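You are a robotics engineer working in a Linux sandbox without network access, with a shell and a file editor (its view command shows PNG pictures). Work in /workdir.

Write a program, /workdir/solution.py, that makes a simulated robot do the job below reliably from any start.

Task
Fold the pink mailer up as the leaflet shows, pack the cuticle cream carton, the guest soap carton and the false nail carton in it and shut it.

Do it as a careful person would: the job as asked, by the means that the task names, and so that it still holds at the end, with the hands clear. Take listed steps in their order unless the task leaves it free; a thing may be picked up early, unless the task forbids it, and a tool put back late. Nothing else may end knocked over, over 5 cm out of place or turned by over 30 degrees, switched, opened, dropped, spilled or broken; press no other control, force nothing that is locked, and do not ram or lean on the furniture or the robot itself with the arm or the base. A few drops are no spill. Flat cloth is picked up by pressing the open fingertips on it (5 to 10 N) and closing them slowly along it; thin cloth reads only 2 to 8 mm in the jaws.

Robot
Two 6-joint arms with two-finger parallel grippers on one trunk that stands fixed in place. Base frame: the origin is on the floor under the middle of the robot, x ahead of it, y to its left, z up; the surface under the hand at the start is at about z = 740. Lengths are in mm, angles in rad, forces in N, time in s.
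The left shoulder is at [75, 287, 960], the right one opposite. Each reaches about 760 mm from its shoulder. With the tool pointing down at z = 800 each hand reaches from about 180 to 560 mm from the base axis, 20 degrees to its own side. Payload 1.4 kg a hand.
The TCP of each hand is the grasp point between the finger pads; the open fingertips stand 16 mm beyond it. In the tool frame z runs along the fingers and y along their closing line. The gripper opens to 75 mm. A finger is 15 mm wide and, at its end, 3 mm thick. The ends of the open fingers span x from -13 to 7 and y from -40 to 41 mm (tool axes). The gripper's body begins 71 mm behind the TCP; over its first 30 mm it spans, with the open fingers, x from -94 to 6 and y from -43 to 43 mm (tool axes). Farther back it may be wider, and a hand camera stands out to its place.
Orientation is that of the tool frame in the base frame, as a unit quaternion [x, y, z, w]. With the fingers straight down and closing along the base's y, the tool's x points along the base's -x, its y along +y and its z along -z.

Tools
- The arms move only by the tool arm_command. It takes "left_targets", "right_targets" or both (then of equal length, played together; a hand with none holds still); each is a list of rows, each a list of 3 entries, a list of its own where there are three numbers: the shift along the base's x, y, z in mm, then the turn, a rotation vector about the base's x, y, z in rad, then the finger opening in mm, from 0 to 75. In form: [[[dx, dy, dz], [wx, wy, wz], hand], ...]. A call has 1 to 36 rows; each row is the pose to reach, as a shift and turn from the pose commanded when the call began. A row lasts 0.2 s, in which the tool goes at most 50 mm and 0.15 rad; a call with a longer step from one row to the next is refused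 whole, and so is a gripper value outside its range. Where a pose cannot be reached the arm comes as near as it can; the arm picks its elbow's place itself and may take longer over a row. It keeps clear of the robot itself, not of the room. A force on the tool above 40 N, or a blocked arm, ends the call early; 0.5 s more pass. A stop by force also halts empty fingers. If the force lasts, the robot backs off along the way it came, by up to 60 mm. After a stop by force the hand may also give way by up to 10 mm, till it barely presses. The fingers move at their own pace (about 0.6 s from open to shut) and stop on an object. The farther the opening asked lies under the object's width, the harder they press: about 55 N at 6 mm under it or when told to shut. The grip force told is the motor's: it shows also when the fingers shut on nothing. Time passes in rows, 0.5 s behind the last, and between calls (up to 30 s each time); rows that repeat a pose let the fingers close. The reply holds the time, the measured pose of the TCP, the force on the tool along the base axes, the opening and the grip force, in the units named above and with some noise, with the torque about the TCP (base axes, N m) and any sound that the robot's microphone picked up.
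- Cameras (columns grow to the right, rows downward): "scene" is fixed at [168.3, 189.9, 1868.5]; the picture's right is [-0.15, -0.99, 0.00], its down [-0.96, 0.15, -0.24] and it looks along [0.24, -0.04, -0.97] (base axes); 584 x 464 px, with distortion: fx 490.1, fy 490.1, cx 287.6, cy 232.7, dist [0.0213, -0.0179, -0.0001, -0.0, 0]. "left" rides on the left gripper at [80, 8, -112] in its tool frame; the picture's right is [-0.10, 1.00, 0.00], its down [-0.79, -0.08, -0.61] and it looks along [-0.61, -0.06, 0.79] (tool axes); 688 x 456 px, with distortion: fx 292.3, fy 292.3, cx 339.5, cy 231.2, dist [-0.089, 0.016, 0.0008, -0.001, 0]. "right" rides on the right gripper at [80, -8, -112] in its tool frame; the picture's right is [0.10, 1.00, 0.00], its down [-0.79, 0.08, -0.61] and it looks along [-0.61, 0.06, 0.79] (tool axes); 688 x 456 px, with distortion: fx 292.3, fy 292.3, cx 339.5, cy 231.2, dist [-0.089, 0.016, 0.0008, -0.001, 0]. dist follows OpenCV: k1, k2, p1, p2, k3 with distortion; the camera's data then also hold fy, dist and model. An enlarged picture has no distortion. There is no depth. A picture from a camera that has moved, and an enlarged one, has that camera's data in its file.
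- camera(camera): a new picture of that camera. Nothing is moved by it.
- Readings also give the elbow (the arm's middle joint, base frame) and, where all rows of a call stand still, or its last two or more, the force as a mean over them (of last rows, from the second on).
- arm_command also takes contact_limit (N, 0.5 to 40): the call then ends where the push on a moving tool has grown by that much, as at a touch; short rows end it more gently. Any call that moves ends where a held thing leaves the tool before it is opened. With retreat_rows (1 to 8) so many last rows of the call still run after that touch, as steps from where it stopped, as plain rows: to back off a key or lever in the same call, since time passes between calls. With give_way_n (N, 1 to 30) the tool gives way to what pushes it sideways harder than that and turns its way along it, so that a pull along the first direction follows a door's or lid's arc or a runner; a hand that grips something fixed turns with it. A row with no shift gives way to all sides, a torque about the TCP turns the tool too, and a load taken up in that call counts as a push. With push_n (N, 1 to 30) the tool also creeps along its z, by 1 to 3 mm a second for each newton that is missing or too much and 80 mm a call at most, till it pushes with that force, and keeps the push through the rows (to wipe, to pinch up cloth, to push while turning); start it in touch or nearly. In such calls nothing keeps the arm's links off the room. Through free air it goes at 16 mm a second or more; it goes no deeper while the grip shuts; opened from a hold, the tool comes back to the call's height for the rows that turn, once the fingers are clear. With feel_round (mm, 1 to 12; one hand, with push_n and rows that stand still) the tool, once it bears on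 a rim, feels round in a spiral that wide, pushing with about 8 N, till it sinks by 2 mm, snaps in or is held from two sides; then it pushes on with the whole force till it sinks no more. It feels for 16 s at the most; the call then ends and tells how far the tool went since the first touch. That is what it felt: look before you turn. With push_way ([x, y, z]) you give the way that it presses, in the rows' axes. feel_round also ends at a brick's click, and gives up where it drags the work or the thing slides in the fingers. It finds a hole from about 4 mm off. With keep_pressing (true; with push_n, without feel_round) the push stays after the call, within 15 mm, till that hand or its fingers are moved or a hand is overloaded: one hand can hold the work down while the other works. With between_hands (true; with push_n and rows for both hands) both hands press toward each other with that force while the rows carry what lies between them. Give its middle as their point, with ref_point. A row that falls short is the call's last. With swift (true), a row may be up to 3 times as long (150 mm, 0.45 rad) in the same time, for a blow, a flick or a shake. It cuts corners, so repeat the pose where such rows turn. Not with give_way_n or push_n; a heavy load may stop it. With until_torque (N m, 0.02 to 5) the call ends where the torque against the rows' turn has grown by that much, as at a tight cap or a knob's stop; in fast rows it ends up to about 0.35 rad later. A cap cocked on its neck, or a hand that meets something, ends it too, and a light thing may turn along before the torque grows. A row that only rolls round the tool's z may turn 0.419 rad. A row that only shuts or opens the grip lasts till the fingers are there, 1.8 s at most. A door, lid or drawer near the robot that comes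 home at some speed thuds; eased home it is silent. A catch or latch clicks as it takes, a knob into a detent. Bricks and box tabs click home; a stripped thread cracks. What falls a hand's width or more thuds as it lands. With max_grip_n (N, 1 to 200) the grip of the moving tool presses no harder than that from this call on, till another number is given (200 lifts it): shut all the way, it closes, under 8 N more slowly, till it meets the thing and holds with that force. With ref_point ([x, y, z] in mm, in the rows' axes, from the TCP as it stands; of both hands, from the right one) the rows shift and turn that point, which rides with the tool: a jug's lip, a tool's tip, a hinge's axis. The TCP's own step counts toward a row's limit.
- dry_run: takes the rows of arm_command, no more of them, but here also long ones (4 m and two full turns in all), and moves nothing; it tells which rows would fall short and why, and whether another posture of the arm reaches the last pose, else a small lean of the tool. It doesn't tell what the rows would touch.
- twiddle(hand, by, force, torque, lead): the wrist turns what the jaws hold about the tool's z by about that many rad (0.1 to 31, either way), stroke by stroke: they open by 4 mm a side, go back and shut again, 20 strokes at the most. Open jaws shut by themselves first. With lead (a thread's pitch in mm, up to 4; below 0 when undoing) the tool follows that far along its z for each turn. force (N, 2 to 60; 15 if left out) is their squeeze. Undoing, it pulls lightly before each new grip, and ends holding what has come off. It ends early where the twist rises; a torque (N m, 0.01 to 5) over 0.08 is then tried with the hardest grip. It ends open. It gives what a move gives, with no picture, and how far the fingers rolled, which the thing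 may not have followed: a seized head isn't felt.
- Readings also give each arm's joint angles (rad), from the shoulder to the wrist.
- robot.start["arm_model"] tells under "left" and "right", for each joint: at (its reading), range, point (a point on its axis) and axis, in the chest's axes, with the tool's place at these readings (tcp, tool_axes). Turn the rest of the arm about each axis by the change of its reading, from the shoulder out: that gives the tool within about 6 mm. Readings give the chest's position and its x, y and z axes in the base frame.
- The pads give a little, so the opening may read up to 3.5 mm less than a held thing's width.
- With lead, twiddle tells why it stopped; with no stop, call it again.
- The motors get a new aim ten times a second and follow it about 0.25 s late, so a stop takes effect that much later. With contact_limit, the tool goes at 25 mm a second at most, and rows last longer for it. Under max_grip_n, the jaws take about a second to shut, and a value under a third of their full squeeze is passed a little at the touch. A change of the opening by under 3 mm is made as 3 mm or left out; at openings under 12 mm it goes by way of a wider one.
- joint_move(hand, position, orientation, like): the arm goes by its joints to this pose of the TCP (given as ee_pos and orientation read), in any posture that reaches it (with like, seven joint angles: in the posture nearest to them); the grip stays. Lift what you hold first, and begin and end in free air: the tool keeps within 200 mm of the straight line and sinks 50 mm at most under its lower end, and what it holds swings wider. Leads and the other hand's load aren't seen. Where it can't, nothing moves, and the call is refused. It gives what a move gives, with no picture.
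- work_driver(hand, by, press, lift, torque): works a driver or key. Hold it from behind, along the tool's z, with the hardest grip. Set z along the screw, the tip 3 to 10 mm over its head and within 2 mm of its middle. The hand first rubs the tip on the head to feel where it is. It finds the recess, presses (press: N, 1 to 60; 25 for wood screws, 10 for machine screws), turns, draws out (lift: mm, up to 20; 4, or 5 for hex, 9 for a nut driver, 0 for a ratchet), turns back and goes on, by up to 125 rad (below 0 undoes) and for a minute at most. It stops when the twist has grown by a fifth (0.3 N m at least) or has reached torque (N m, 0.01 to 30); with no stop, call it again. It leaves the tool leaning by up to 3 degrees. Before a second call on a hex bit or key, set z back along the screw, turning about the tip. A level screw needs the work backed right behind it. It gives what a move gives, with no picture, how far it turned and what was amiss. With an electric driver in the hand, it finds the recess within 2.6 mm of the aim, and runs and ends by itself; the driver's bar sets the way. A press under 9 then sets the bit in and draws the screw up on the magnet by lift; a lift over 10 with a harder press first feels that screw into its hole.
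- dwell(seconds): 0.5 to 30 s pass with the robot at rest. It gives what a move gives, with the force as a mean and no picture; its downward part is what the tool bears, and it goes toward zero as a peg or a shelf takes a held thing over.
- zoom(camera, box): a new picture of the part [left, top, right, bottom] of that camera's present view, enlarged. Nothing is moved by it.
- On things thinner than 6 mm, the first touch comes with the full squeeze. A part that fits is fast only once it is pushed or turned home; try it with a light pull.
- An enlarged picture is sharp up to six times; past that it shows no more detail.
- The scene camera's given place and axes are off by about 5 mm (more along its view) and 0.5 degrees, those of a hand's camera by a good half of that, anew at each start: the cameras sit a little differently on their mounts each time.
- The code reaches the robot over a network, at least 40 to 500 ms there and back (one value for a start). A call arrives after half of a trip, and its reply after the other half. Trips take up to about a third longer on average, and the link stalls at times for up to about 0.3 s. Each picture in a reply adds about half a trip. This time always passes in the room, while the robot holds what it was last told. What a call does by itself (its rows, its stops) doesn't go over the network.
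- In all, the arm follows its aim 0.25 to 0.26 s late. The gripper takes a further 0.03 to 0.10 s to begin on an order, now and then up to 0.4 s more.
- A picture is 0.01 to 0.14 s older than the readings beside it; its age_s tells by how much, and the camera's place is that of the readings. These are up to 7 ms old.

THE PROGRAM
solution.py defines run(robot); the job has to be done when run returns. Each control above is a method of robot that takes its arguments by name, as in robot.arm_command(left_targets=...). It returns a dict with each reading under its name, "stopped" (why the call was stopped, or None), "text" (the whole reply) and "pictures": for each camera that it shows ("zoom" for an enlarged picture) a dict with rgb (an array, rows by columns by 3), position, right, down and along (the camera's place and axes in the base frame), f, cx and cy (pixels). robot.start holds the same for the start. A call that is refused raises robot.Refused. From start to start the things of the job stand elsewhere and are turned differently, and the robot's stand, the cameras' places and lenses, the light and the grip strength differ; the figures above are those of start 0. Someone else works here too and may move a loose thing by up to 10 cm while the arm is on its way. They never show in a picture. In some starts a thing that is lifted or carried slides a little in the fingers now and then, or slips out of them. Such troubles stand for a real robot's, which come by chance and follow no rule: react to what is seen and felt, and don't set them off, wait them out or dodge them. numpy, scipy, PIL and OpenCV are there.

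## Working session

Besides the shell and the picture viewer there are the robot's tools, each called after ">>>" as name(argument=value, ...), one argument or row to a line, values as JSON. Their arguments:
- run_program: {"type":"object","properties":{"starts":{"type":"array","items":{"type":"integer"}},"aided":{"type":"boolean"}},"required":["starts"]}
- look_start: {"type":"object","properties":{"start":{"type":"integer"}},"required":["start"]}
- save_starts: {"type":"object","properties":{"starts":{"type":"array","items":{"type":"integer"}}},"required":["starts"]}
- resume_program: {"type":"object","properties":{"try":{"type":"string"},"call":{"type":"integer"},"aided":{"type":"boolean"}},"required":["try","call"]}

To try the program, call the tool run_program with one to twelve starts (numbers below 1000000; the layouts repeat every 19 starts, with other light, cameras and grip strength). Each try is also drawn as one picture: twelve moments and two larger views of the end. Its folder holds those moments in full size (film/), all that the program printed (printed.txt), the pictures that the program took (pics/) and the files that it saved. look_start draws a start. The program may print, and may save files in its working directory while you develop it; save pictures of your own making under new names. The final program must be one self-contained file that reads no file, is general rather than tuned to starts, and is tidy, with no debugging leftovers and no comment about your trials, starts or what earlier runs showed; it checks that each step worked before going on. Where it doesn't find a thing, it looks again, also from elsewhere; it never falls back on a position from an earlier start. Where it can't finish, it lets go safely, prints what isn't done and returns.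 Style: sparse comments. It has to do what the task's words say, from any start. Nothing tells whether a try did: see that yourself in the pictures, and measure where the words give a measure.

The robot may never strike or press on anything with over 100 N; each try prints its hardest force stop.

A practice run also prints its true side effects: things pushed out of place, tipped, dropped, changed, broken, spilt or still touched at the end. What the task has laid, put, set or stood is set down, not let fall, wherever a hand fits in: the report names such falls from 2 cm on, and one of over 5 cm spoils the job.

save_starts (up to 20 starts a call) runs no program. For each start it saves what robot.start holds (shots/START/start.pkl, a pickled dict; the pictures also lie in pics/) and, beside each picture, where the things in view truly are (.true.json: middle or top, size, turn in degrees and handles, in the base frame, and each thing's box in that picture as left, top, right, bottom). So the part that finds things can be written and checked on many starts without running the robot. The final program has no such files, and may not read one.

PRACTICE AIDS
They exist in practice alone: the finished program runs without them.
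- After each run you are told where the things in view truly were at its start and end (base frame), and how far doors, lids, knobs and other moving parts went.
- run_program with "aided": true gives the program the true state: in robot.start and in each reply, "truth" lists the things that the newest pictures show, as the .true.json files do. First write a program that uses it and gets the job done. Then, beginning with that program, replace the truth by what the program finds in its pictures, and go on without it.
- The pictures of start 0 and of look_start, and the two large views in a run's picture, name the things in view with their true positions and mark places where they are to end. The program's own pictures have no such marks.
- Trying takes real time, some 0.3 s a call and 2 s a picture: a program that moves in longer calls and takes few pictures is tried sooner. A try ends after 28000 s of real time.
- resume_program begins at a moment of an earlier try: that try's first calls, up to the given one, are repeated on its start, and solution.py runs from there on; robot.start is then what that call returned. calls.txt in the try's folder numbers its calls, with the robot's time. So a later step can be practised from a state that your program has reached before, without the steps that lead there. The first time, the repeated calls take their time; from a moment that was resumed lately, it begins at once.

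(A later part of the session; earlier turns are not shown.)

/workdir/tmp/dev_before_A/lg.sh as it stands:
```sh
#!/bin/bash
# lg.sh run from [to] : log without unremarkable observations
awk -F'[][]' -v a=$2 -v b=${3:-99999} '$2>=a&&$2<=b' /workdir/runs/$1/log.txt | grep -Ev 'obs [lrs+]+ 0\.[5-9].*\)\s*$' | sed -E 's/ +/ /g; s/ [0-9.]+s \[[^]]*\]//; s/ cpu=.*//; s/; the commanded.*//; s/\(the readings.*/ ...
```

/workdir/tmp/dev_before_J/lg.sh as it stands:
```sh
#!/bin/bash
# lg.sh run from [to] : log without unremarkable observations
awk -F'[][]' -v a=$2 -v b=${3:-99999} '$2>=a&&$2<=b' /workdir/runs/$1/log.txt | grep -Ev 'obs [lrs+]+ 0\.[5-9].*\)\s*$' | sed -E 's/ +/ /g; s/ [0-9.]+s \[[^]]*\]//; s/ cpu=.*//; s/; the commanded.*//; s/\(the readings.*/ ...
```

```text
truly, parts that move: pink mailer front wall turns from 90 (shut) to 0 (open) degrees: 0 at the start, 0 to 157.5 on the way, 89.3 at the end; pink mailer left front ear turns from 90 (shut) to 0 (open) degrees: -0 at the start, -49.6 to 155.9 on the way, 89.4 at the end; pink mailer right front ear turns from 90 (shut) to 0 (open) degrees: -0 at the start, -49.6 to 163.7 on the way, 89.4 at the end; pink mailer left outer wall turns from 90 (shut) to 0 (open) degrees: -0 at the start, -0.1 to 90.4 on the way, 89.6 at the end; pink mailer right outer wall turns from 90 (shut) to 0 (open) degrees: -0 at the start, -1.9 to 90.4 on the way, 89.6 at the end; pink mailer back wall turns from 90 (shut) to 0 (open) degrees: -0 at the start, -0.2 to 156.2 on the way, 91.1 at the end; pink mailer left wall top turns from 90 (shut) to 0 (open) degrees: -0 at the start, -2.9 to 96.2 on the way, 93.6 at the end; pink mailer right wall top turns from 90 (shut) to 0 (open) degrees: -0 at the start, -4.2 to 99.7 on the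 way, 94.6 at the end

start 55: the program ran to its end; ended at 1664 s after 1039 calls; force stops 0; side effects: none; picture: runs/105_start55/film.png
truly, at the start (base frame, mm): pink mailer middle [337.0, 390.0, 741.0], turned 131.0 degrees; cuticle cream carton middle [304.0, -43.0, 753.0], turned -104.0 degrees; pink mailer top [334.0, 387.0, 743.0], turned 131.0 degrees; guest soap carton middle [362.0, -58.0, 752.0], turned -104.0 degrees; false nail carton middle [422.0, -73.0, 752.0], turned -104.0 degrees; pink mailer back wall middle [273.0, 336.0, 741.0], turned to -0.0 degrees (shut 90.0, open 0.0); pink mailer front wall middle [399.0, 443.0, 741.0], turned to 0.0 degrees (shut 90.0, open 0.0); pink mailer left outer wall middle [415.0, 298.0, 741.0], turned to -0.0 degrees (shut 90.0, open 0.0); pink mailer left back ear middle [345.0, 255.0, 741.0], turned to 0.0 degrees (shut 90.0, open 0.0); gift tray middle [362.0, -58.0, 746.0], turned -104.0 degrees; pink mailer right back ear middle [205.0, 418.0, 741.0], turned to 0.0 degrees (shut 90.0, open 0.0); pink mailer right outer wall middle [259.0, 481.0, 741.0], turned to -0.0 degrees (shut 90.0, open 0.0); pink mailer lid middle [212.0, 283.0, 741.0], turned to -0.0 degrees (shut 90.0, open 0.0); pink mailer left front ear middle [469.0, 361.0, 741.0], turned to -0.0 degrees (shut 90.0, open 0.0); pink mailer left wall top middle [437.0, 272.0, 741.0], turned to -0.0 degrees (shut 90.0, open 0.0); pink mailer right front ear middle [329.0, 524.0, 741.0], turned to -0.0 degrees (shut 90.0, open 0.0)
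truly, at the end (base frame, mm): pink mailer middle [350.0, 162.0, 741.0], turned -99.0 degrees; cuticle cream carton middle [350.0, 140.0, 752.0], turned -100.0 degrees; guest soap carton middle [348.0, 158.0, 769.0], turned -99.0 degrees; false nail carton middle [349.0, 159.0, 786.0], turned -97.0 degrees; folded purple t-shirt middle [406.0, -412.0, 769.0], turned -89.0 degrees; folded purple t-shirt middle [412.0, -408.0, 749.0], turned -91.0 degrees; pink mailer left wall top middle [363.0, 247.0, 804.0], turned to 93.8 degrees (shut 90.0, open 0.0); pink mailer left outer wall middle [363.0, 250.0, 773.0], turned to 89.6 degrees (shut 90.0, open 0.0); gift tray middle [362.0, -58.0, 746.0], turned -104.0 degrees; pink mailer left inner wall middle [362.0, 243.0, 773.0], turned to 85.5 degrees (shut 90.0, open 0.0); pink mailer left lid wing middle [363.0, 237.0, 779.0], turned to 93.2 degrees (shut 90.0, open 0.0)
truly, parts that move: pink mailer back wall turns from 90 (shut) to 0 (open) degrees: -0 at the start, -0.4 to 157 on the way, 91.2 at the end; pink mailer front wall turns from 90 (shut) to 0 (open) degrees: 0 at the start, 0 to 160.5 on the way, 89.2 at the end; pink mailer left outer wall turns from 90 (shut) to 0 (open) degrees: -0 at the start, -0.1 to 90.4 on the way, 89.6 at the end; pink mailer left back ear turns from 90 (shut) to 0 (open) degrees: 0 at the start, -53.3 to 158.2 on the way, 90 at the end; pink mailer right back ear turns from 90 (shut) to 0 (open) degrees: 0 at the start, -53.3 to 166.4 on the way, 89.5 at the end; pink mailer right outer wall turns from 90 (shut) to 0 (open) degrees: -0 at the start, -1 to 90.4 on the way, 89.6 at the end; pink mailer lid turns from 90 (shut) to 0 (open) degrees: -0 at the start, -28.9 to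 91.5 on the way, 91.3 at the end; pink mailer left front ear turns from 90 (shut) to 0 (open) degrees: -0 at the start, -61 to 168.7 on the way, 90 at the end
Trying again: the mailer cannot be made out.

start 23: the program ran to its end; ended at 1454 s after 972 calls; force stops 1, the hardest at 40 N; side effects: none; picture: runs/105_start23/film.png
truly, at the start (base frame, mm): pink mailer middle [378.0, 148.0, 741.0], turned -47.0 degrees; cuticle cream carton middle [421.0, -310.0, 753.0], turned -9.0 degrees; pink mailer top [381.0, 151.0, 743.0], turned -47.0 degrees; guest soap carton middle [430.0, -250.0, 752.0], turned -9.0 degrees; false nail carton middle [440.0, -189.0, 752.0], turned -9.0 degrees; pink mailer front wall middle [317.0, 92.0, 741.0], turned to 0.0 degrees (shut 90.0, open 0.0); gift tray middle [430.0, -250.0, 746.0], turned -9.0 degrees; pink mailer right front ear middle [390.0, 14.0, 741.0], turned to -0.0 degrees (shut 90.0, open 0.0); pink mailer left front ear middle [245.0, 172.0, 741.0], turned to -0.0 degrees (shut 90.0, open 0.0); pink mailer right outer wall middle [459.0, 60.0, 741.0], turned to -0.0 degrees (shut 90.0, open 0.0); pink mailer left outer wall middle [296.0, 236.0, 741.0], turned to -0.0 degrees (shut 90.0, open 0.0); pink mailer back wall middle [439.0, 204.0, 741.0], turned to -0.0 degrees (shut 90.0, open 0.0); pink mailer right wall top middle [482.0, 34.0, 741.0], turned to -0.0 degrees (shut 90.0, open 0.0); pink mailer left wall top middle [273.0, 262.0, 741.0], turned to -0.0 degrees (shut 90.0, open 0.0); pink mailer right back ear middle [510.0, 124.0, 741.0], turned to 0.0 degrees (shut 90.0, open 0.0); pink mailer left back ear middle [365.0, 282.0, 741.0], turned to 0.0 degrees (shut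 90.0, open 0.0)
truly, at the end (base frame, mm): pink mailer middle [353.0, 143.0, 741.0], turned -99.0 degrees; cuticle cream carton middle [386.0, 143.0, 752.0], turned 85.0 degrees; pink mailer top [357.0, 143.0, 743.0], turned -99.0 degrees; guest soap carton middle [346.0, 140.0, 751.0], turned 82.0 degrees; false nail carton middle [347.0, 145.0, 768.0], turned 82.0 degrees; folded purple t-shirt middle [406.0, -562.0, 769.0], turned -89.0 degrees; folded purple t-shirt middle [412.0, -558.0, 749.0], turned -91.0 degrees; gift tray middle [430.0, -250.0, 746.0], turned -9.0 degrees; pink mailer left wall top middle [365.0, 227.0, 804.0], turned to 93.6 degrees (shut 90.0, open 0.0); pink mailer left outer wall middle [366.0, 231.0, 773.0], turned to 89.6 degrees (shut 90.0, open 0.0); pink mailer left inner wall middle [365.0, 224.0, 773.0], turned to 85.7 degrees (shut 90.0, open 0.0); pink mailer left lid wing middle [366.0, 218.0, 779.0], turned to 92.9 degrees (shut 90.0, open 0.0)
truly, parts that move: pink mailer front wall turns from 90 (shut) to 0 (open) degrees: 0 at the start, 0 to 155.5 on the way, 89.3 at the end; pink mailer right front ear turns from 90 (shut) to 0 (open) degrees: -0 at the start, -43.6 to 164.5 on the way, 89.4 at the end; pink mailer left front ear turns from 90 (shut) to 0 (open) degrees: -0 at the start, -43.6 to 165.1 on the way, 89.4 at the end; pink mailer right outer wall turns from 90 (shut) to 0 (open) degrees: -0 at the start, -2.5 to 90.4 on the way, 89.6 at the end; pink mailer left outer wall turns from 90 (shut) to 0 (open) degrees: -0 at the start, -0 to 90.4 on the way, 89.6 at the end; pink mailer back wall turns from 90 (shut) to 0 (open) degrees: -0 at the start, -0.1 to 160.9 on the way, 91.1 at the end; pink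 mailer right wall top turns from 90 (shut) to 0 (open) degrees: -0 at the start, -0.4 to 99.5 on the way, 94.7 at the end; pink mailer left wall top turns from 90 (shut) to 0 (open) degrees: -0 at the start, -3.7 to 99.2 on the way, 93.6 at the end

start 40: the program ran to its end; ended at 1765 s after 948 calls; force stops 0; side effects: none; picture: runs/105_start40/film.png
truly, at the start (base frame, mm): pink mailer middle [436.0, 195.0, 741.0], turned -128.0 degrees; cuticle cream carton middle [444.0, -216.0, 753.0], turned -91.0 degrees; pink mailer top [439.0, 192.0, 743.0], turned -128.0 degrees; guest soap carton middle [504.0, -217.0, 752.0], turned -91.0 degrees; false nail carton middle [566.0, -218.0, 752.0], turned -91.0 degrees; pink mailer right front ear middle [305.0, 161.0, 741.0], turned to -0.0 degrees (shut 90.0, open 0.0); pink mailer front wall middle [371.0, 246.0, 741.0], turned to 0.0 degrees (shut 90.0, open 0.0); pink mailer right outer wall middle [361.0, 101.0, 741.0], turned to -0.0 degrees (shut 90.0, open 0.0); pink mailer right wall top middle [339.0, 74.0, 741.0], turned to -0.0 degrees (shut 90.0, open 0.0); pink mailer right inner wall middle [318.0, 47.0, 741.0], turned to -0.0 degrees (shut 90.0, open 0.0); pink mailer right back ear middle [433.0, 60.0, 741.0], turned to 0.0 degrees (shut 90.0, open 0.0); pink mailer back wall middle [501.0, 143.0, 741.0], turned to -0.0 degrees (shut 90.0, open 0.0); folded purple t-shirt middle [506.0, -563.0, 769.0], turned -89.0 degrees; folded purple t-shirt middle [512.0, -558.0, 749.0], turned -91.0 degrees; pink mailer left front ear middle [439.0, 330.0, 741.0], turned to -0.0 degrees (shut 90.0, open 0.0); pink mailer left outer wall middle [510.0, 289.0, 741.0], turned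 to -0.0 degrees (shut 90.0, open 0.0)
truly, at the end (base frame, mm): pink mailer middle [347.0, 152.0, 741.0], turned -99.0 degrees; cuticle cream carton middle [380.0, 155.0, 752.0], turned -94.0 degrees; pink mailer top [351.0, 151.0, 743.0], turned -99.0 degrees; guest soap carton middle [340.0, 152.0, 751.0], turned -99.0 degrees; false nail carton middle [341.0, 153.0, 768.0], turned -99.0 degrees; folded purple t-shirt middle [506.0, -563.0, 769.0], turned -89.0 degrees; folded purple t-shirt middle [512.0, -558.0, 749.0], turned -91.0 degrees; gift tray middle [504.0, -217.0, 746.0], turned -91.0 degrees; pink mailer left wall top middle [360.0, 236.0, 804.0], turned to 93.5 degrees (shut 90.0, open 0.0); pink mailer left outer wall middle [360.0, 239.0, 773.0], turned to 89.6 degrees (shut 90.0, open 0.0); pink mailer left inner wall middle [359.0, 232.0, 773.0], turned to 85.9 degrees (shut 90.0, open 0.0); pink mailer left lid wing middle [360.0, 226.0, 779.0], turned to 94.5 degrees (shut 90.0, open 0.0)
truly, parts that move: pink mailer right front ear turns from 90 (shut) to 0 (open) degrees: -0 at the start, -60.9 to 163.9 on the way, 89.4 at the end; pink mailer front wall turns from 90 (shut) to 0 (open) degrees: 0 at the start, 0 to 159.7 on the way, 89.2 at the end; pink mailer right outer wall turns from 90 (shut) to 0 (open) degrees: -0 at the start, -2.2 to 90.4 on the way, 89.6 at the end; pink mailer right wall top turns from 90 (shut) to 0 (open) degrees: -0 at the start, -0.3 to 99.5 on the way, 94.6 at the end; pink mailer right inner wall turns from 90 (shut) to 0 (open) degrees: -0 at the start, -0 to 109.9 on the way, 84.7 at the end; pink mailer right back ear turns from 90 (shut) to 0 (open) degrees: 0 at the start, -73.9 to 171.4 on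 the way, 89.5 at the end; pink mailer back wall turns from 90 (shut) to 0 (open) degrees: -0 at the start, -0.1 to 162.5 on the way, 91.1 at the end; pink mailer left front ear turns from 90 (shut) to 0 (open) degrees: -0 at the start, -60.9 to 168.9 on the way, 89.4 at the end
```

```bash
cd /workdir; W=150 python3 dev/sum.py 105 | grep -v 'held thing left' | cut -c1-280
```

```text
105_start23 t=1454 shut lid=91 flap=88 wingL=93 wingR=89 innerL=86 innerR=85 g(33,5,12) o(-6,-4,11) p(-6,1,28) peel_frontx2 tip_floorx2 right_backx1 REJ 0 clicks 2
     [529] seat_side<lock_side stopped in row 5 (left hand): the force on the tool passed its limit a
105_start38 t=160 measure lid=-0 flap=0 wingL=0 wingR=0 innerL=-0 innerR=0 measurex7 REJ 0 clicks 0
     [110] PRINT Trying again: the right hand cannot reach [371. 168. 840.].
     [113] PRINT Trying again: the right hand cannot reach [ 290. -420. 930.].
     [115] PRINT Trying again: the right hand cannot reach [ 290. -420. 930.].
     [117] PRINT Trying again: the right hand cannot reach [ 290. -420. 930.].
     [119] PRINT Trying again: the right hand cannot reach [ 290. -420. 930.].
     [121] PRINT Trying again: the right hand cannot reach [ 290. -420. 930.].
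     [121] PRINT Stopped: measure has failed six times. Not done: measuring the mailer; standing up the back wall; standing up the front wall; folding the 
105_start40 t=1765 shut lid=91 flap=88 wingL=94 wingR=90 innerL=86 innerR=85 g(32,8,12) o(-7,-1,11) p(-6,0,28) right_backx1 peel_side_1x2 REJ 4 clicks 2
105_start45 t=1354 shut lid=91 flap=88 wingL=89 wingR=89 innerL=86 innerR=85 g(34,2,12) o(-6,-3,11) p(-4,0,28) right_frontx1 right_backx1 REJ 0 clicks 2
     [808] go<survey left hand out of reach: row 27 (row 27: the arm would meet the other arm; short by 4.0 mm and 0.087 rad)
105_start47 t=1604 shut lid=91 flap=88 wingL=96 wingR=89 innerL=86 innerR=85 g(33,-3,12) o(-7,-3,11) p(-6,-2,28) right_frontx1 right_backx1 REJ 0 clicks 2
     [483] seat_side<lock_side stopped in row 13 (left hand): the force on the tool passed its limit 
     [484] seat_side<lock_side stopped in row 8 (left hand): the force on the tool passed its limit a heard: click
     [890] go<survey left hand out of reach: row 25 (row 25: the arm would meet the other arm; short by 5.0 mm and 0.105 rad)
105_start49 t=1717 shut lid=91 flap=88 wingL=95 wingR=89 innerL=86 innerR=85 g(34,4,12) o(-5,-5,11) p(-7,-7,28) right_backx1 REJ 0 clicks 2
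105_start50 t=1550 shut lid=91 flap=88 wingL=93 wingR=90 innerL=86 innerR=85 g(34,7,12) o(-7,-0,11) p(-5,-1,28) right_backx1 peel_side_-1x2 raise_side_-1x2 lock_side_-1x3 REJ 0 clicks 2
     [262] overbend<force_front stopped in row 2 (left hand): the force on the tool passed its limit a
     [679] PRINT Trying again: the inner wall has caught on something.
     [717] PRINT Trying again: the inner wall has caught on something.
105_start51 t=428 measure lid=0 flap=-0 wingL=0 wingR=0 innerL=0 innerR=0 measurex7 REJ 0 clicks 0
     [52] go<survey left hand out of reach: row 19 (row 19: the arm would meet the robot's body; short by 16.0 mm and 0.017 rad)
     [53] back_out<survey left hand out of reach: row 1 (row 1: the arm would meet the robot's body; short by 11.0 mm and 0.052 rad)
     [53] PRINT Trying again: left hand out of reach: row 1 (row 1: the arm would meet the robot's body; short by 11.0 mm and 0.052 rad).
     [54] back_out<clear left hand out of reach: row 1 (row 1: the arm would meet the robot's body; short by 10.0 mm and 0.052 rad)
     [106] drag<lay left hand out of reach: row 1 (row 1: the arm would meet the robot's body; short by 2.0 mm and 0.0 rad)
     [106] PRINT Trying again: left hand out of reach: row 1 (row 1: the arm would meet the robot's body; short by 2.0 mm and 0.0 rad).
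     [141] drag<lay left hand out of reach: row 2 (row 2: the arm would meet the robot's body; short by 8.0 mm and 0.035 rad)
     [141] PRINT Trying again: left hand out of reach: row 2 (row 2: the arm would meet the robot's body; short by 8.0 mm and 0.035 rad).
     [174] drag<lay left hand out of reach: row 1 (row 1: the arm would meet the robot's body; short by 2.0 mm and 0.0 rad)
     [174] PRINT Trying again: left hand out of reach: row 1 (row 1: the arm would meet the robot's body; short by 2.0 mm and 0.0 rad).
     [209] drag<lay left hand out of reach: row 1 (row 1: the arm would meet the robot's body; short by 2.0 mm and 0.0 rad)
     [209] PRINT Trying again: left hand out of reach: row 1 (row 1: the arm would meet the robot's body; short by 2.0 mm and 0.0 rad).
     [243] drag<lay left hand out of reach: row 2 (row 2: the arm would meet the robot's body; short by 8.0 mm and 0.035 rad)
     [243] PRINT Trying again: left hand out of reach: row 2 (row 2: the arm would meet the robot's body; short by 8.0 mm and 0.035 rad).
     [245] PRINT Stopped: measure has failed six times. Not done: measuring the mailer; standing up the back wall; standing up the front wall; folding the 
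105_start52 t=1366 shut lid=91 flap=88 wingL=89 wingR=89 innerL=86 innerR=85 g(32,-0,12) o(-7,-6,11) p(-5,-1,28) measurex2 peel_frontx2 right_backx1 REJ 1 clicks 2
     [3] PRINT Trying again: the flat mailer cannot be found.
105_start53 t=1304 shut lid=91 flap=88 wingL=93 wingR=89 innerL=86 innerR=85 g(32,5,12) o(-7,-5,11) p(-8,-1,28) right_backx1 REJ 0 clicks 2
     [823] go<survey left hand out of reach: row 25 (row 25: the arm would meet the other arm; short by 3.0 mm and 0.052 rad)
105_start54 t=1501 shut lid=91 flap=88 wingL=94 wingR=89 innerL=86 innerR=85 g(34,2,12) o(-6,1,11) p(-7,3,28) peel_frontx2 right_frontx1 right_backx1 REJ 0 clicks 2
     [926] go<survey left hand out of reach: row 25 (row 25: the arm would meet the other arm; short by 4.0 mm and 0.087 rad)
105_start55 t=1664 shut lid=91 flap=88 wingL=93 wingR=89 innerL=86 innerR=85 g(3,-22,12) o(-1,-4,29) p(-1,-3,46) right_backx1 REJ 2 clicks 2
     [806] PRINT Trying again: the mailer cannot be made out.
```

```bash
cd /workdir; cut -c1-170 runs/105_start38/log.txt | sed -n '18,44p'; tail -4 runs/105_start38/trace.txt | cut -c1-170; echo; cut -c1-200 runs/105_start51/log.txt | head -48; cat dev/c4_room.py
```

```text
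[64]   obs l+s 0.77  0.0s [362. 219. -13.] d(3,1,-0.5)
[80]   obs l+s 0.74  0.2s [352. 258. -14.] d(4,1,-0.4)
[83]   obs l 0.71  0.0s [351. 258. -14.] d(3,1,-0.5)
[86]   obs l 0.73  0.0s [351. 258. -14.] d(3,1,-0.5)
[89]   obs l 0.78  0.0s [351. 258. -14.] d(3,1,-0.4)
[93]   obs l 0.79  0.0s [351. 259. -14.] d(3,2,-0.5)
[96]   obs l 0.73  0.0s [351. 258. -14.] d(3,1,-0.5)
[99]   obs l 0.75  0.0s [351. 259. -14.] d(3,2,-0.5)
[102]   obs l 0.78  0.0s [351. 259. -14.] d(3,2,-0.5)
[105]   obs l 0.81  0.0s [351. 259. -14.] d(3,2,-0.5)
[107]   obs s 0.64  0.0s [351. 259. -14.] d(3,2,-0.4)
[110]   obs r 0.80  0.0s [351. 258. -14.] d(3,1,-0.4)
[110] PRINT Trying again: the right hand cannot reach [371. 168. 840.].
[111] == measure t=160 cpu=8
[113]   obs s 0.64  0.1s [352. 260. -15.] d(4,3,-0.6)
[113] PRINT Trying again: the right hand cannot reach [ 290. -420.  930.].
[113] == measure t=160 cpu=8
[115]   obs s 0.65  0.1s [352. 260. -15.] d(4,3,-0.6)
[115] PRINT Trying again: the right hand cannot reach [ 290. -420.  930.].
[115] == measure t=160 cpu=9
[117]   obs s 0.64  0.1s [352. 260. -15.] d(4,3,-0.6)
[117] PRINT Trying again: the right hand cannot reach [ 290. -420.  930.].
[117] == measure t=160 cpu=9
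[119]   obs s 0.64  0.1s [352. 260. -15.] d(4,3,-0.6)
[119] PRINT Trying again: the right hand cannot reach [ 290. -420.  930.].
[119] == measure t=160 cpu=10
[121]   obs s 0.65  0.1s [352. 260. -15.] d(4,3,-0.6)
[106] go<park l tip [-202.8  297.8  189.1] err [-0.1 -2.5 -0.9] want [0. 0. 0.] F [ 1.   2.3 -0.2] g 74.9 
[108] go<calibrate r tip [  55.8 -133.8  153.4] err [-0.9  6.5  3.4] want [0. 0. 0.] F [-3.6 -6.  -0.9] g 0.0 
[109] calibrate<measure r tip [  55.7 -133.9  153.4] err [-1.   6.4  3.4] want [0. 0. 0.] F [-2.  -5.3 -0.2] g 0.0 
[111] back_out<clear l tip [-203.1  298.2  189.3] err [-0.6 -2.4 -0.7] want [0. 0. 0.] F [-0.7 -0.3 -1.2] g 74.9 

[1] == measure t=4 cpu=0
[3]   obs s 0.88  0.1s [389. 352.  70.] d(2,-4,-0.0)
[4]    locate green scene True d[ 0.6 -2.2 -0.5] -1 tilt 0
[5]    locate orange scene True d[-0.2 -2.   0. ] -1 tilt 0
[6]    locate purple scene True d[-0.  -1.9 -0.5] 0 tilt 0
[9]   obs l 0.80  0.0s [389. 352.  70.] d(2,-4,0.1)
[12]   obs l 0.71  0.0s [389. 353.  70.] d(2,-3,-0.0)
[15]   obs l 0.74  0.0s [389. 353.  70.] d(2,-3,-0.0)
[18]   obs l 0.73  0.0s [389. 353.  70.] d(2,-3,-0.2)
[20]   obs s 0.89  0.0s [389. 353.  70.] d(2,-3,-0.1)
[20]    drag [   1. -107.]
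[23]   obs l+s 0.82  0.1s [388. 353.  70.] d(1,-3,-0.2)
[36]   obs l+s 0.81  0.2s [389. 276.  69.] d(1,-4,0.1)
[36]    swivel -40.0 [407. 293.]
[39]   obs l+s 0.80  0.0s [389. 276.  69.] d(1,-4,0.1)
[52]    go<survey left hand out of reach, approached as far as the arm can: row 19 (row 19: the arm would meet the robot's body; short by 16.0 mm and 0.017 rad)
[53]    back_out<survey left hand out of reach, approached as far as the arm can: row 1 (row 1: the arm would meet the robot's body; short by 11.0 mm and 0.052 rad)
[53] PRINT Trying again: left hand out of reach, approached as far as the arm can: row 1 (row 1: the arm would meet the robot's body; short by 11.0 mm and 0.052 rad).
[54]    back_out<clear left hand out of reach, approached as far as the arm can: row 1 (row 1: the arm would meet the robot's body; short by 10.0 mm and 0.052 rad)
[56] == measure t=100 cpu=4
[58]   obs s 0.88  0.1s [323. 246.  35.] d(1,-3,-0.2)
[59]    locate green scene True d[ 0.3 -2.3 -0.5] -1 tilt 0
[60]    locate orange scene True d[-0.3 -1.9  0. ] 0 tilt 0
[61]    locate purple scene True d[-0.6 -1.9 -0.5] 0 tilt 0
[64]   obs l 0.78  0.0s [323. 246.  35.] d(1,-3,-0.2)
[67]   obs l 0.78  0.0s [324. 245.  35.] d(2,-4,-0.1)
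[70]   obs l 0.76  0.0s [324. 246.  35.] d(2,-3,-0.2)
[73]   obs l 0.78  0.0s [323. 246.  35.] d(1,-3,-0.3)
[75]   obs s 0.89  0.0s [323. 246.  35.] d(1,-3,-0.3)
[75]    swivel -40.0 [409. 294.]
[78]   obs l+s 0.86  0.1s [322. 247.  35.] d(0,-2,-0.2)
[96]   obs l+s 0.81  0.3s [247. 259.  -2.] d(-0,-1,-0.6)
[96]    drag [102. -14.]
[99]   obs l+s 0.74  0.0s [246. 259.  -2.] d(-1,-1,-0.6)
[106]    drag<lay left hand out of reach, approached as far as the arm can: row 1 (row 1: the arm would meet the robot's body; short by 2.0 mm and 0.0 rad)
[106] PRINT Trying again: left hand out of reach, approached as far as the arm can: row 1 (row 1: the arm would meet the robot's body; short by 2.0 mm and 0.0 rad).
[108] == measure t=190 cpu=7
[110]   obs s 0.78  0.1s [249. 256.  -1.] d(2,-4,-0.5)
[111]    locate green scene True d[-0.6 -2.7 -0.5] -1 tilt 0
[112]    locate orange scene True d[-0.6 -2.8  0. ] 0 tilt 0
[113]    locate purple scene True d[-0.8 -3.  -0.5] 0 tilt 0
[116]   obs l 0.72  0.0s [249. 256.  -1.] d(2,-4,-0.4)
[119]   obs l 0.75  0.0s [249. 256.  -1.] d(2,-4,-0.4)
[122]   obs l 0.71  0.0s [249. 256.  -1.] d(2,-4,-0.4)
[125]   obs l 0.70  0.0s [249. 257.  -2.] d(2,-3,-0.5)
[127]   obs s 0.78  0.0s [249. 257.  -2.] d(2,-3,-0.5)
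[127]    drag [102. -14.]
[130]   obs l+s 0.75  0.1s [248. 257.  -2.] d(1,-3,-0.5)
def spheres(arm, q, grip, load=False):
    """Centres and radii of balls that stand for a hand, its camera and its forearm."""
    balls = [(x, s * (grip / 2 + 1.5 + 0.2 * d), 18 - d, 1.5 + 0.2 * d)
             for d in range(0, 63, 9) for s in (1, -1)
             for x in np.linspace(5 - 0.2 * d, 6 + 0.2 * d - np.interp(d, (0, 17, 35, 53, 62), (10, 27, 42, 69, 98)),
                                  2 + d // 20)]
    balls += [(x, y, z, 8) for x in np.linspace(-87, -1, 6) for y in np.linspace(-45, 45, 6) for z in (-78, -94)]
    balls += [(-44, 0, z, 35) for z in (-110, -140, -170)]
    balls += [(81, 0, -118, 34), (40, 0, -137, 18), (10, 0, -137, 18)]
    if load:
        balls += [(x, 0, 10 + x * 0.45, 22) for x in (-28, 0, 28)]
    balls = np.array(balls)
    p, R = arm.true(q)
    joints = arm.chain.fk(q)[2]
    links = np.r_[np.linspace(joints[2], joints[3], 6), joints[4:5]]
    return np.r_[p + balls[:, :3] @ R.T, links], np.r_[balls[:, 3], [40] * 5, 54, 47]


class Room:
    """Finds ways for a hand past the mailer, the table with the cartons, the trunk and the other arm."""

    MARGIN = vec(16, 25, 10, 18)

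    def __init__(self, hand, load=False):
        self.bench, self.arm, self.load = hand.bench, hand.arm, load
        self.frames = self.bench.frames()
        other = hand.other.arm
        self.other = spheres(other, other.q, other.opening)
        self.cartons = [carton.p[:2] for carton in self.bench.cartons if carton.p is not None]

    def gaps(self, q, grip):
        points, radii = spheres(self.arm, q, grip, self.load)
        R, t = self.frames
        flat = (points - t[:, None]) @ R
        mailer = np.hypot(np.maximum(BLANK.beside(flat), 0), flat[..., 2]).min(0)
        ground = TABLE + np.interp(cdist(points[:, :2], self.cartons).min(1), (50, 110), (23, 0)) if self.cartons else TABLE
        trunk = np.max([points[:, 0] - 168, points[:, 2] - 865, abs(points[:, 1]) - 260], axis=0)
        other = (cdist(points, self.other[0]) - self.other[1]).min(1)
        return (np.array([mailer, points[:, 2] - ground, trunk, other]) - radii).min(1)

    def stations(self, pose):
        away = heading(bearing(pose.tip - self.bench.point(X * 30)))
        side = Y * np.sign(self.arm.chain.foot[1])
        front = -heading(self.bench.place[2])
        for shift in (UP * 45, pose.R[:, 2] * -60, UP * 100, UP * 170, away * 50 + UP * 20, away * 100 + UP * 60,
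                      away * 170 + UP * 90, side * 90 + UP * 70, side * 180 + UP * 90, side * 260 + UP * 120,
                      front * 50 + UP * 80, front * 60 + side * 110 + UP * 110):
            yield self.arm.leaned(pose.but(shift, force=(0, 0, 0)))

    def way(self, goal):
        """The shortest clear chain of even joint moves to the goal."""
        arm = self.arm
        if not arm.reaches(goal, slack=0.01):
            raise Failed(f'the {arm.name} hand cannot reach {goal.tip.round()}')
        ends = [arm.goal, goal]
        home = Pose(arm.chain.foot * (1, 1.3, 0) + (280, 0, TABLE + 170), aimed())
        poses = ends + [pose.but(grip=goal.grip, finger=goal.finger, squeeze=goal.squeeze)
                        for pose in (*self.stations(arm.goal), *self.stations(goal), home) if arm.reaches(pose)]
        joints = np.array([arm.joints(pose) for pose in poses])
        length = norm((joints[:, None] - joints) * (2, 2, 2, 1, 1, 0.5)) + 0.1
        at_ends = [(pose.tcp, self.gaps(q, pose.grip) - 2) for pose, q in zip(ends, joints)]

        def clear(i, j, margin):
            for share in np.random.default_rng(0).permutation(np.linspace(0, 1, int(length[i, j] * 14) + 3)):
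                q = joints[i] + share * (joints[j] - joints[i])
                tcp = arm.true(q)[0]
                need = np.min([margin] + [gaps + 0.15 * norm(tcp - p) for p, gaps in at_ends], axis=0)
                if (self.gaps(q, poses[i].grip + share * (poses[j].grip - poses[i].grip)) < need).any():
                    return False
            return True

        for margin in (self.MARGIN, self.MARGIN / 3):
            queue, done = [(0, 0, [0])], set()
            while queue:
                _, cost, way = heapq.heappop(queue)
                last = way[-1]
                if last in done or last and not clear(way[-2], last, margin):
                    continue
                if last == 1:
                    return [poses[i] for i in way[1:]]
                done.add(last)
                for i in set(range(len(poses))) - done:
                    heapq.heappush(queue, (cost + length[last, i] + length[i, 1], cost + length[last, i], way + [i]))
        raise Failed(f'the {arm.name} hand finds no clear way')
```

```bash
cd /workdir; bash dev/lg.sh 105_start55 780 900 | cut -c1-200; echo; grep -B2 -A2 REJ runs/105_start40/log.txt | cut -c1-160; head -8 runs/105_start52/log.txt | cut -c1-160; cat dev/c5_carton.py
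```

```text
[781] locate green right True d[-1.6 -1.9 -0.5] 1 tilt 0
[786] locate green right True d[-1.4 -2.9 -0.5] 1 tilt 0
[799] obs r+s 0.12 REJECTED d(3,-37,-0.7)
[799] obs r+s 0.14 REJECTED d(3,-37,-0.7)
[806] locate green scene True d[ 5.3 -29.2 0.5] -5 tilt 0
[806] PRINT Trying again: the mailer cannot be made out.
[811] obs l+s 0.59 d(3,-5,1.3) front=61~2/89! lid=-4~1/-1!
[815] obs r+s 0.72 d(2,-5,0.9) front=89~0/89 lid=-4~1/-1!
[816] == pack_1 t=1302
[816] carry [347. 158. -10.]
[848] locate orange right True d[-0.3 -1.4 0. ] -0 tilt 0
[860] follow orange right True d[ 0. -1.3 -1.2] 1 tilt 0
[867] follow orange right True d[-0.9 -1.8 0. ] 2 tilt 0
[867] == pack_2 t=1378
[871] locate purple right True d[-0.3 -0.5 -0.5] -0 tilt 0
[883] obs r+s 0.48 d(1,-4,-0.1)
[883] follow purple right True d[ 0.2 -2.5 -1.7] 1 tilt 1
[893] follow purple right True d[-1. -1.4 0.5] -0 tilt 0
[893] == fold_wing_-1 t=1414

[6]    locate purple scene True d[ 7.9 -0.7 -0.5] 0 tilt 0
[9]   obs l 0.81  0.0s [443. 193. -38.] d(7,-2,-0.3)
[12]   obs l 0.31 REJECTED 0.0s [443. 193. -38.] d(7,-2,-0.3)
[15]   obs l 0.53  0.0s [443. 193. -38.] d(7,-2,-0.3)
[18]   obs l 0.53  0.0s [442. 193. -38.] d(6,-2,-0.2)
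--
[116]   obs l+s 0.76  0.0s [359. 258. -18.] d(10,-3,-0.2)
[130]   obs l+s 0.69  0.3s [357. 257. -17.] d(10,-3,-0.3)
[133]   obs l 0.27 REJECTED 0.0s [357. 257. -17.] d(10,-3,-0.3)
[136]   obs l 0.23 REJECTED 0.0s [357. 257. -17.] d(10,-3,-0.3)
[139]   obs l 0.54  0.0s [357. 257. -17.] d(10,-3,-0.3)
[143]   obs l 0.80  0.0s [357. 257. -17.] d(10,-3,-0.3)
--
[149]   obs l 0.64  0.0s [357. 257. -17.] d(10,-3,-0.3)
[152]   obs l 0.53  0.0s [357. 257. -17.] d(10,-3,-0.3)
[155]   obs l 0.34 REJECTED 0.0s [357. 257. -17.] d(10,-3,-0.3)
[157]   obs s 0.83  0.0s [357. 257. -17.] d(10,-3,-0.3)
[160]   obs r 0.80  0.0s [357. 257. -17.] d(10,-3,-0.3)
[1] == measure t=4 cpu=1
[3]   obs s 0.44 REJECTED 0.1s [308. 296.  -8.] d(1,13,1.0)
[3] PRINT Trying again: the flat mailer cannot be found.
[5] == measure t=6 cpu=1
[7]   obs s 0.45  0.1s [304. 295.  -9.] d(-3,12,-0.3)
[8]    locate green scene False 
[10]    locate green right True d[ 3.4 15.2 -0.5] 2 tilt 0
[12]    locate orange scene False 
class Carton:
    """A carton and its place in the base frame; its x runs along its length."""

    FOOT = TABLE + 3.5

    def __init__(self, name, colour, size):
        self.name, self.colour, self.size = name, colour, vec(*size)
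        self.p, self.R = None, np.eye(3)

    def corners(self, p=None, R=None):
        p, R = (self.p, self.R) if p is None else (p, R)
        return p + (np.array(list(product((-0.5, 0.5), repeat=3))) * self.size) @ R.T

    def blobs(self, view):
        """Outlines of the patches of its colour, with their parts that are pale from glare or dark from shade."""
        sure, tint = (cv2.morphologyEx(np.uint8(masks[self.colour]), cv2.MORPH_OPEN, np.ones((2, 2)))
                      for masks in (view.colours, view.tints))
        labels = cv2.connectedComponents(tint)[1]
        mask = cv2.morphologyEx(np.uint8(np.isin(labels, labels[sure > 0])), cv2.MORPH_CLOSE, np.ones((5, 5)))
        hulls = map(cv2.convexHull, cv2.findContours(mask, cv2.RETR_EXTERNAL, cv2.CHAIN_APPROX_SIMPLE)[0])
        return [hull for hull in hulls if cv2.contourArea(hull) > 40]

    def shape(self, view, p, R):
        hull = cv2.convexHull(np.int32(view.project(self.corners(p, R)) * 8))
        return cv2.fillConvexPoly(np.zeros(view.light.shape, np.uint8), hull, 1, shift=3)

    def match(self, view, blobs, posed, steps, starts=((0, 0, 0),)):
        """The best of the poses posed(a, b, c), and how alike that and the blobs are."""
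        colour = np.zeros(view.light.shape, np.uint8)
        cv2.fillPoly(colour, blobs, 1)
        weights = np.float32(np.select([colour > 0, view.robot > 0, view.colours['pink']], [1, 0, -0.35], -1))

        def score(x):
            return float(np.vdot(weights, self.shape(view, *posed(*x))))

        best, x = max((score(x), x) for x in starts)
        for scale in (1, 0.5, 0.25, 0.12):
            for _ in range(12):
                tried = max((score(y), tuple(y)) for y in x + scale * np.r_[np.diag(steps), -np.diag(steps)])
                if tried[0] <= best + 2:
                    break
                best, x = tried
        return best / max(colour.sum(), 0.5 * self.shape(view, *posed(*x)).sum(), 1), *posed(*x)

    def locate(self, view, foot=FOOT):
        """Finds the carton lying anywhere in the picture."""
        found = []
        for blob in self.blobs(view):
            p = view.lift(vec(*cv2.minAreaRect(blob)[0]), foot + self.size[2] / 2)
            area = cv2.contourArea(blob) * (norm(p - view.p) / view.f[0]) ** 2
            if 120 < p[0] < 680 and abs(p[1]) < 460 and 350 < area < 7000:
                share, p, R = self.match(view, [blob], lambda x, y, a: (p + (x, y, 0), rz(a)), (5, 5, 8),
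                                         [(0, 0, a) for a in range(0, 180, 15)])
                if share > 0.55:
                    found.append((share - (0 if self.p is None else norm(p - self.p) / 1000), p, R))
        if found:
            _, self.p, self.R = max(found, key=lambda f: f[0])
        return bool(found)

    def follow(self, view, held=False):
        """Finds the carton near where it is thought to be: lying, or between the fingers."""
        def posed(a, b, angle):
            if held:
                return self.p + self.R @ (a, 0, b), self.R @ turn(Y, angle)
            return self.p + (a, b, 0), rz(angle) @ self.R

        shape = self.shape(view, self.p, self.R)
        blobs = [blob for blob in self.blobs(view) if (cv2.fillConvexPoly(0 * shape, blob, 1) & shape).any()]
        share, p, R = self.match(view, blobs, posed, (3, 3, 3))
        if share > 0.6:
            self.p, self.R = p, R
        return share > 0.6
```

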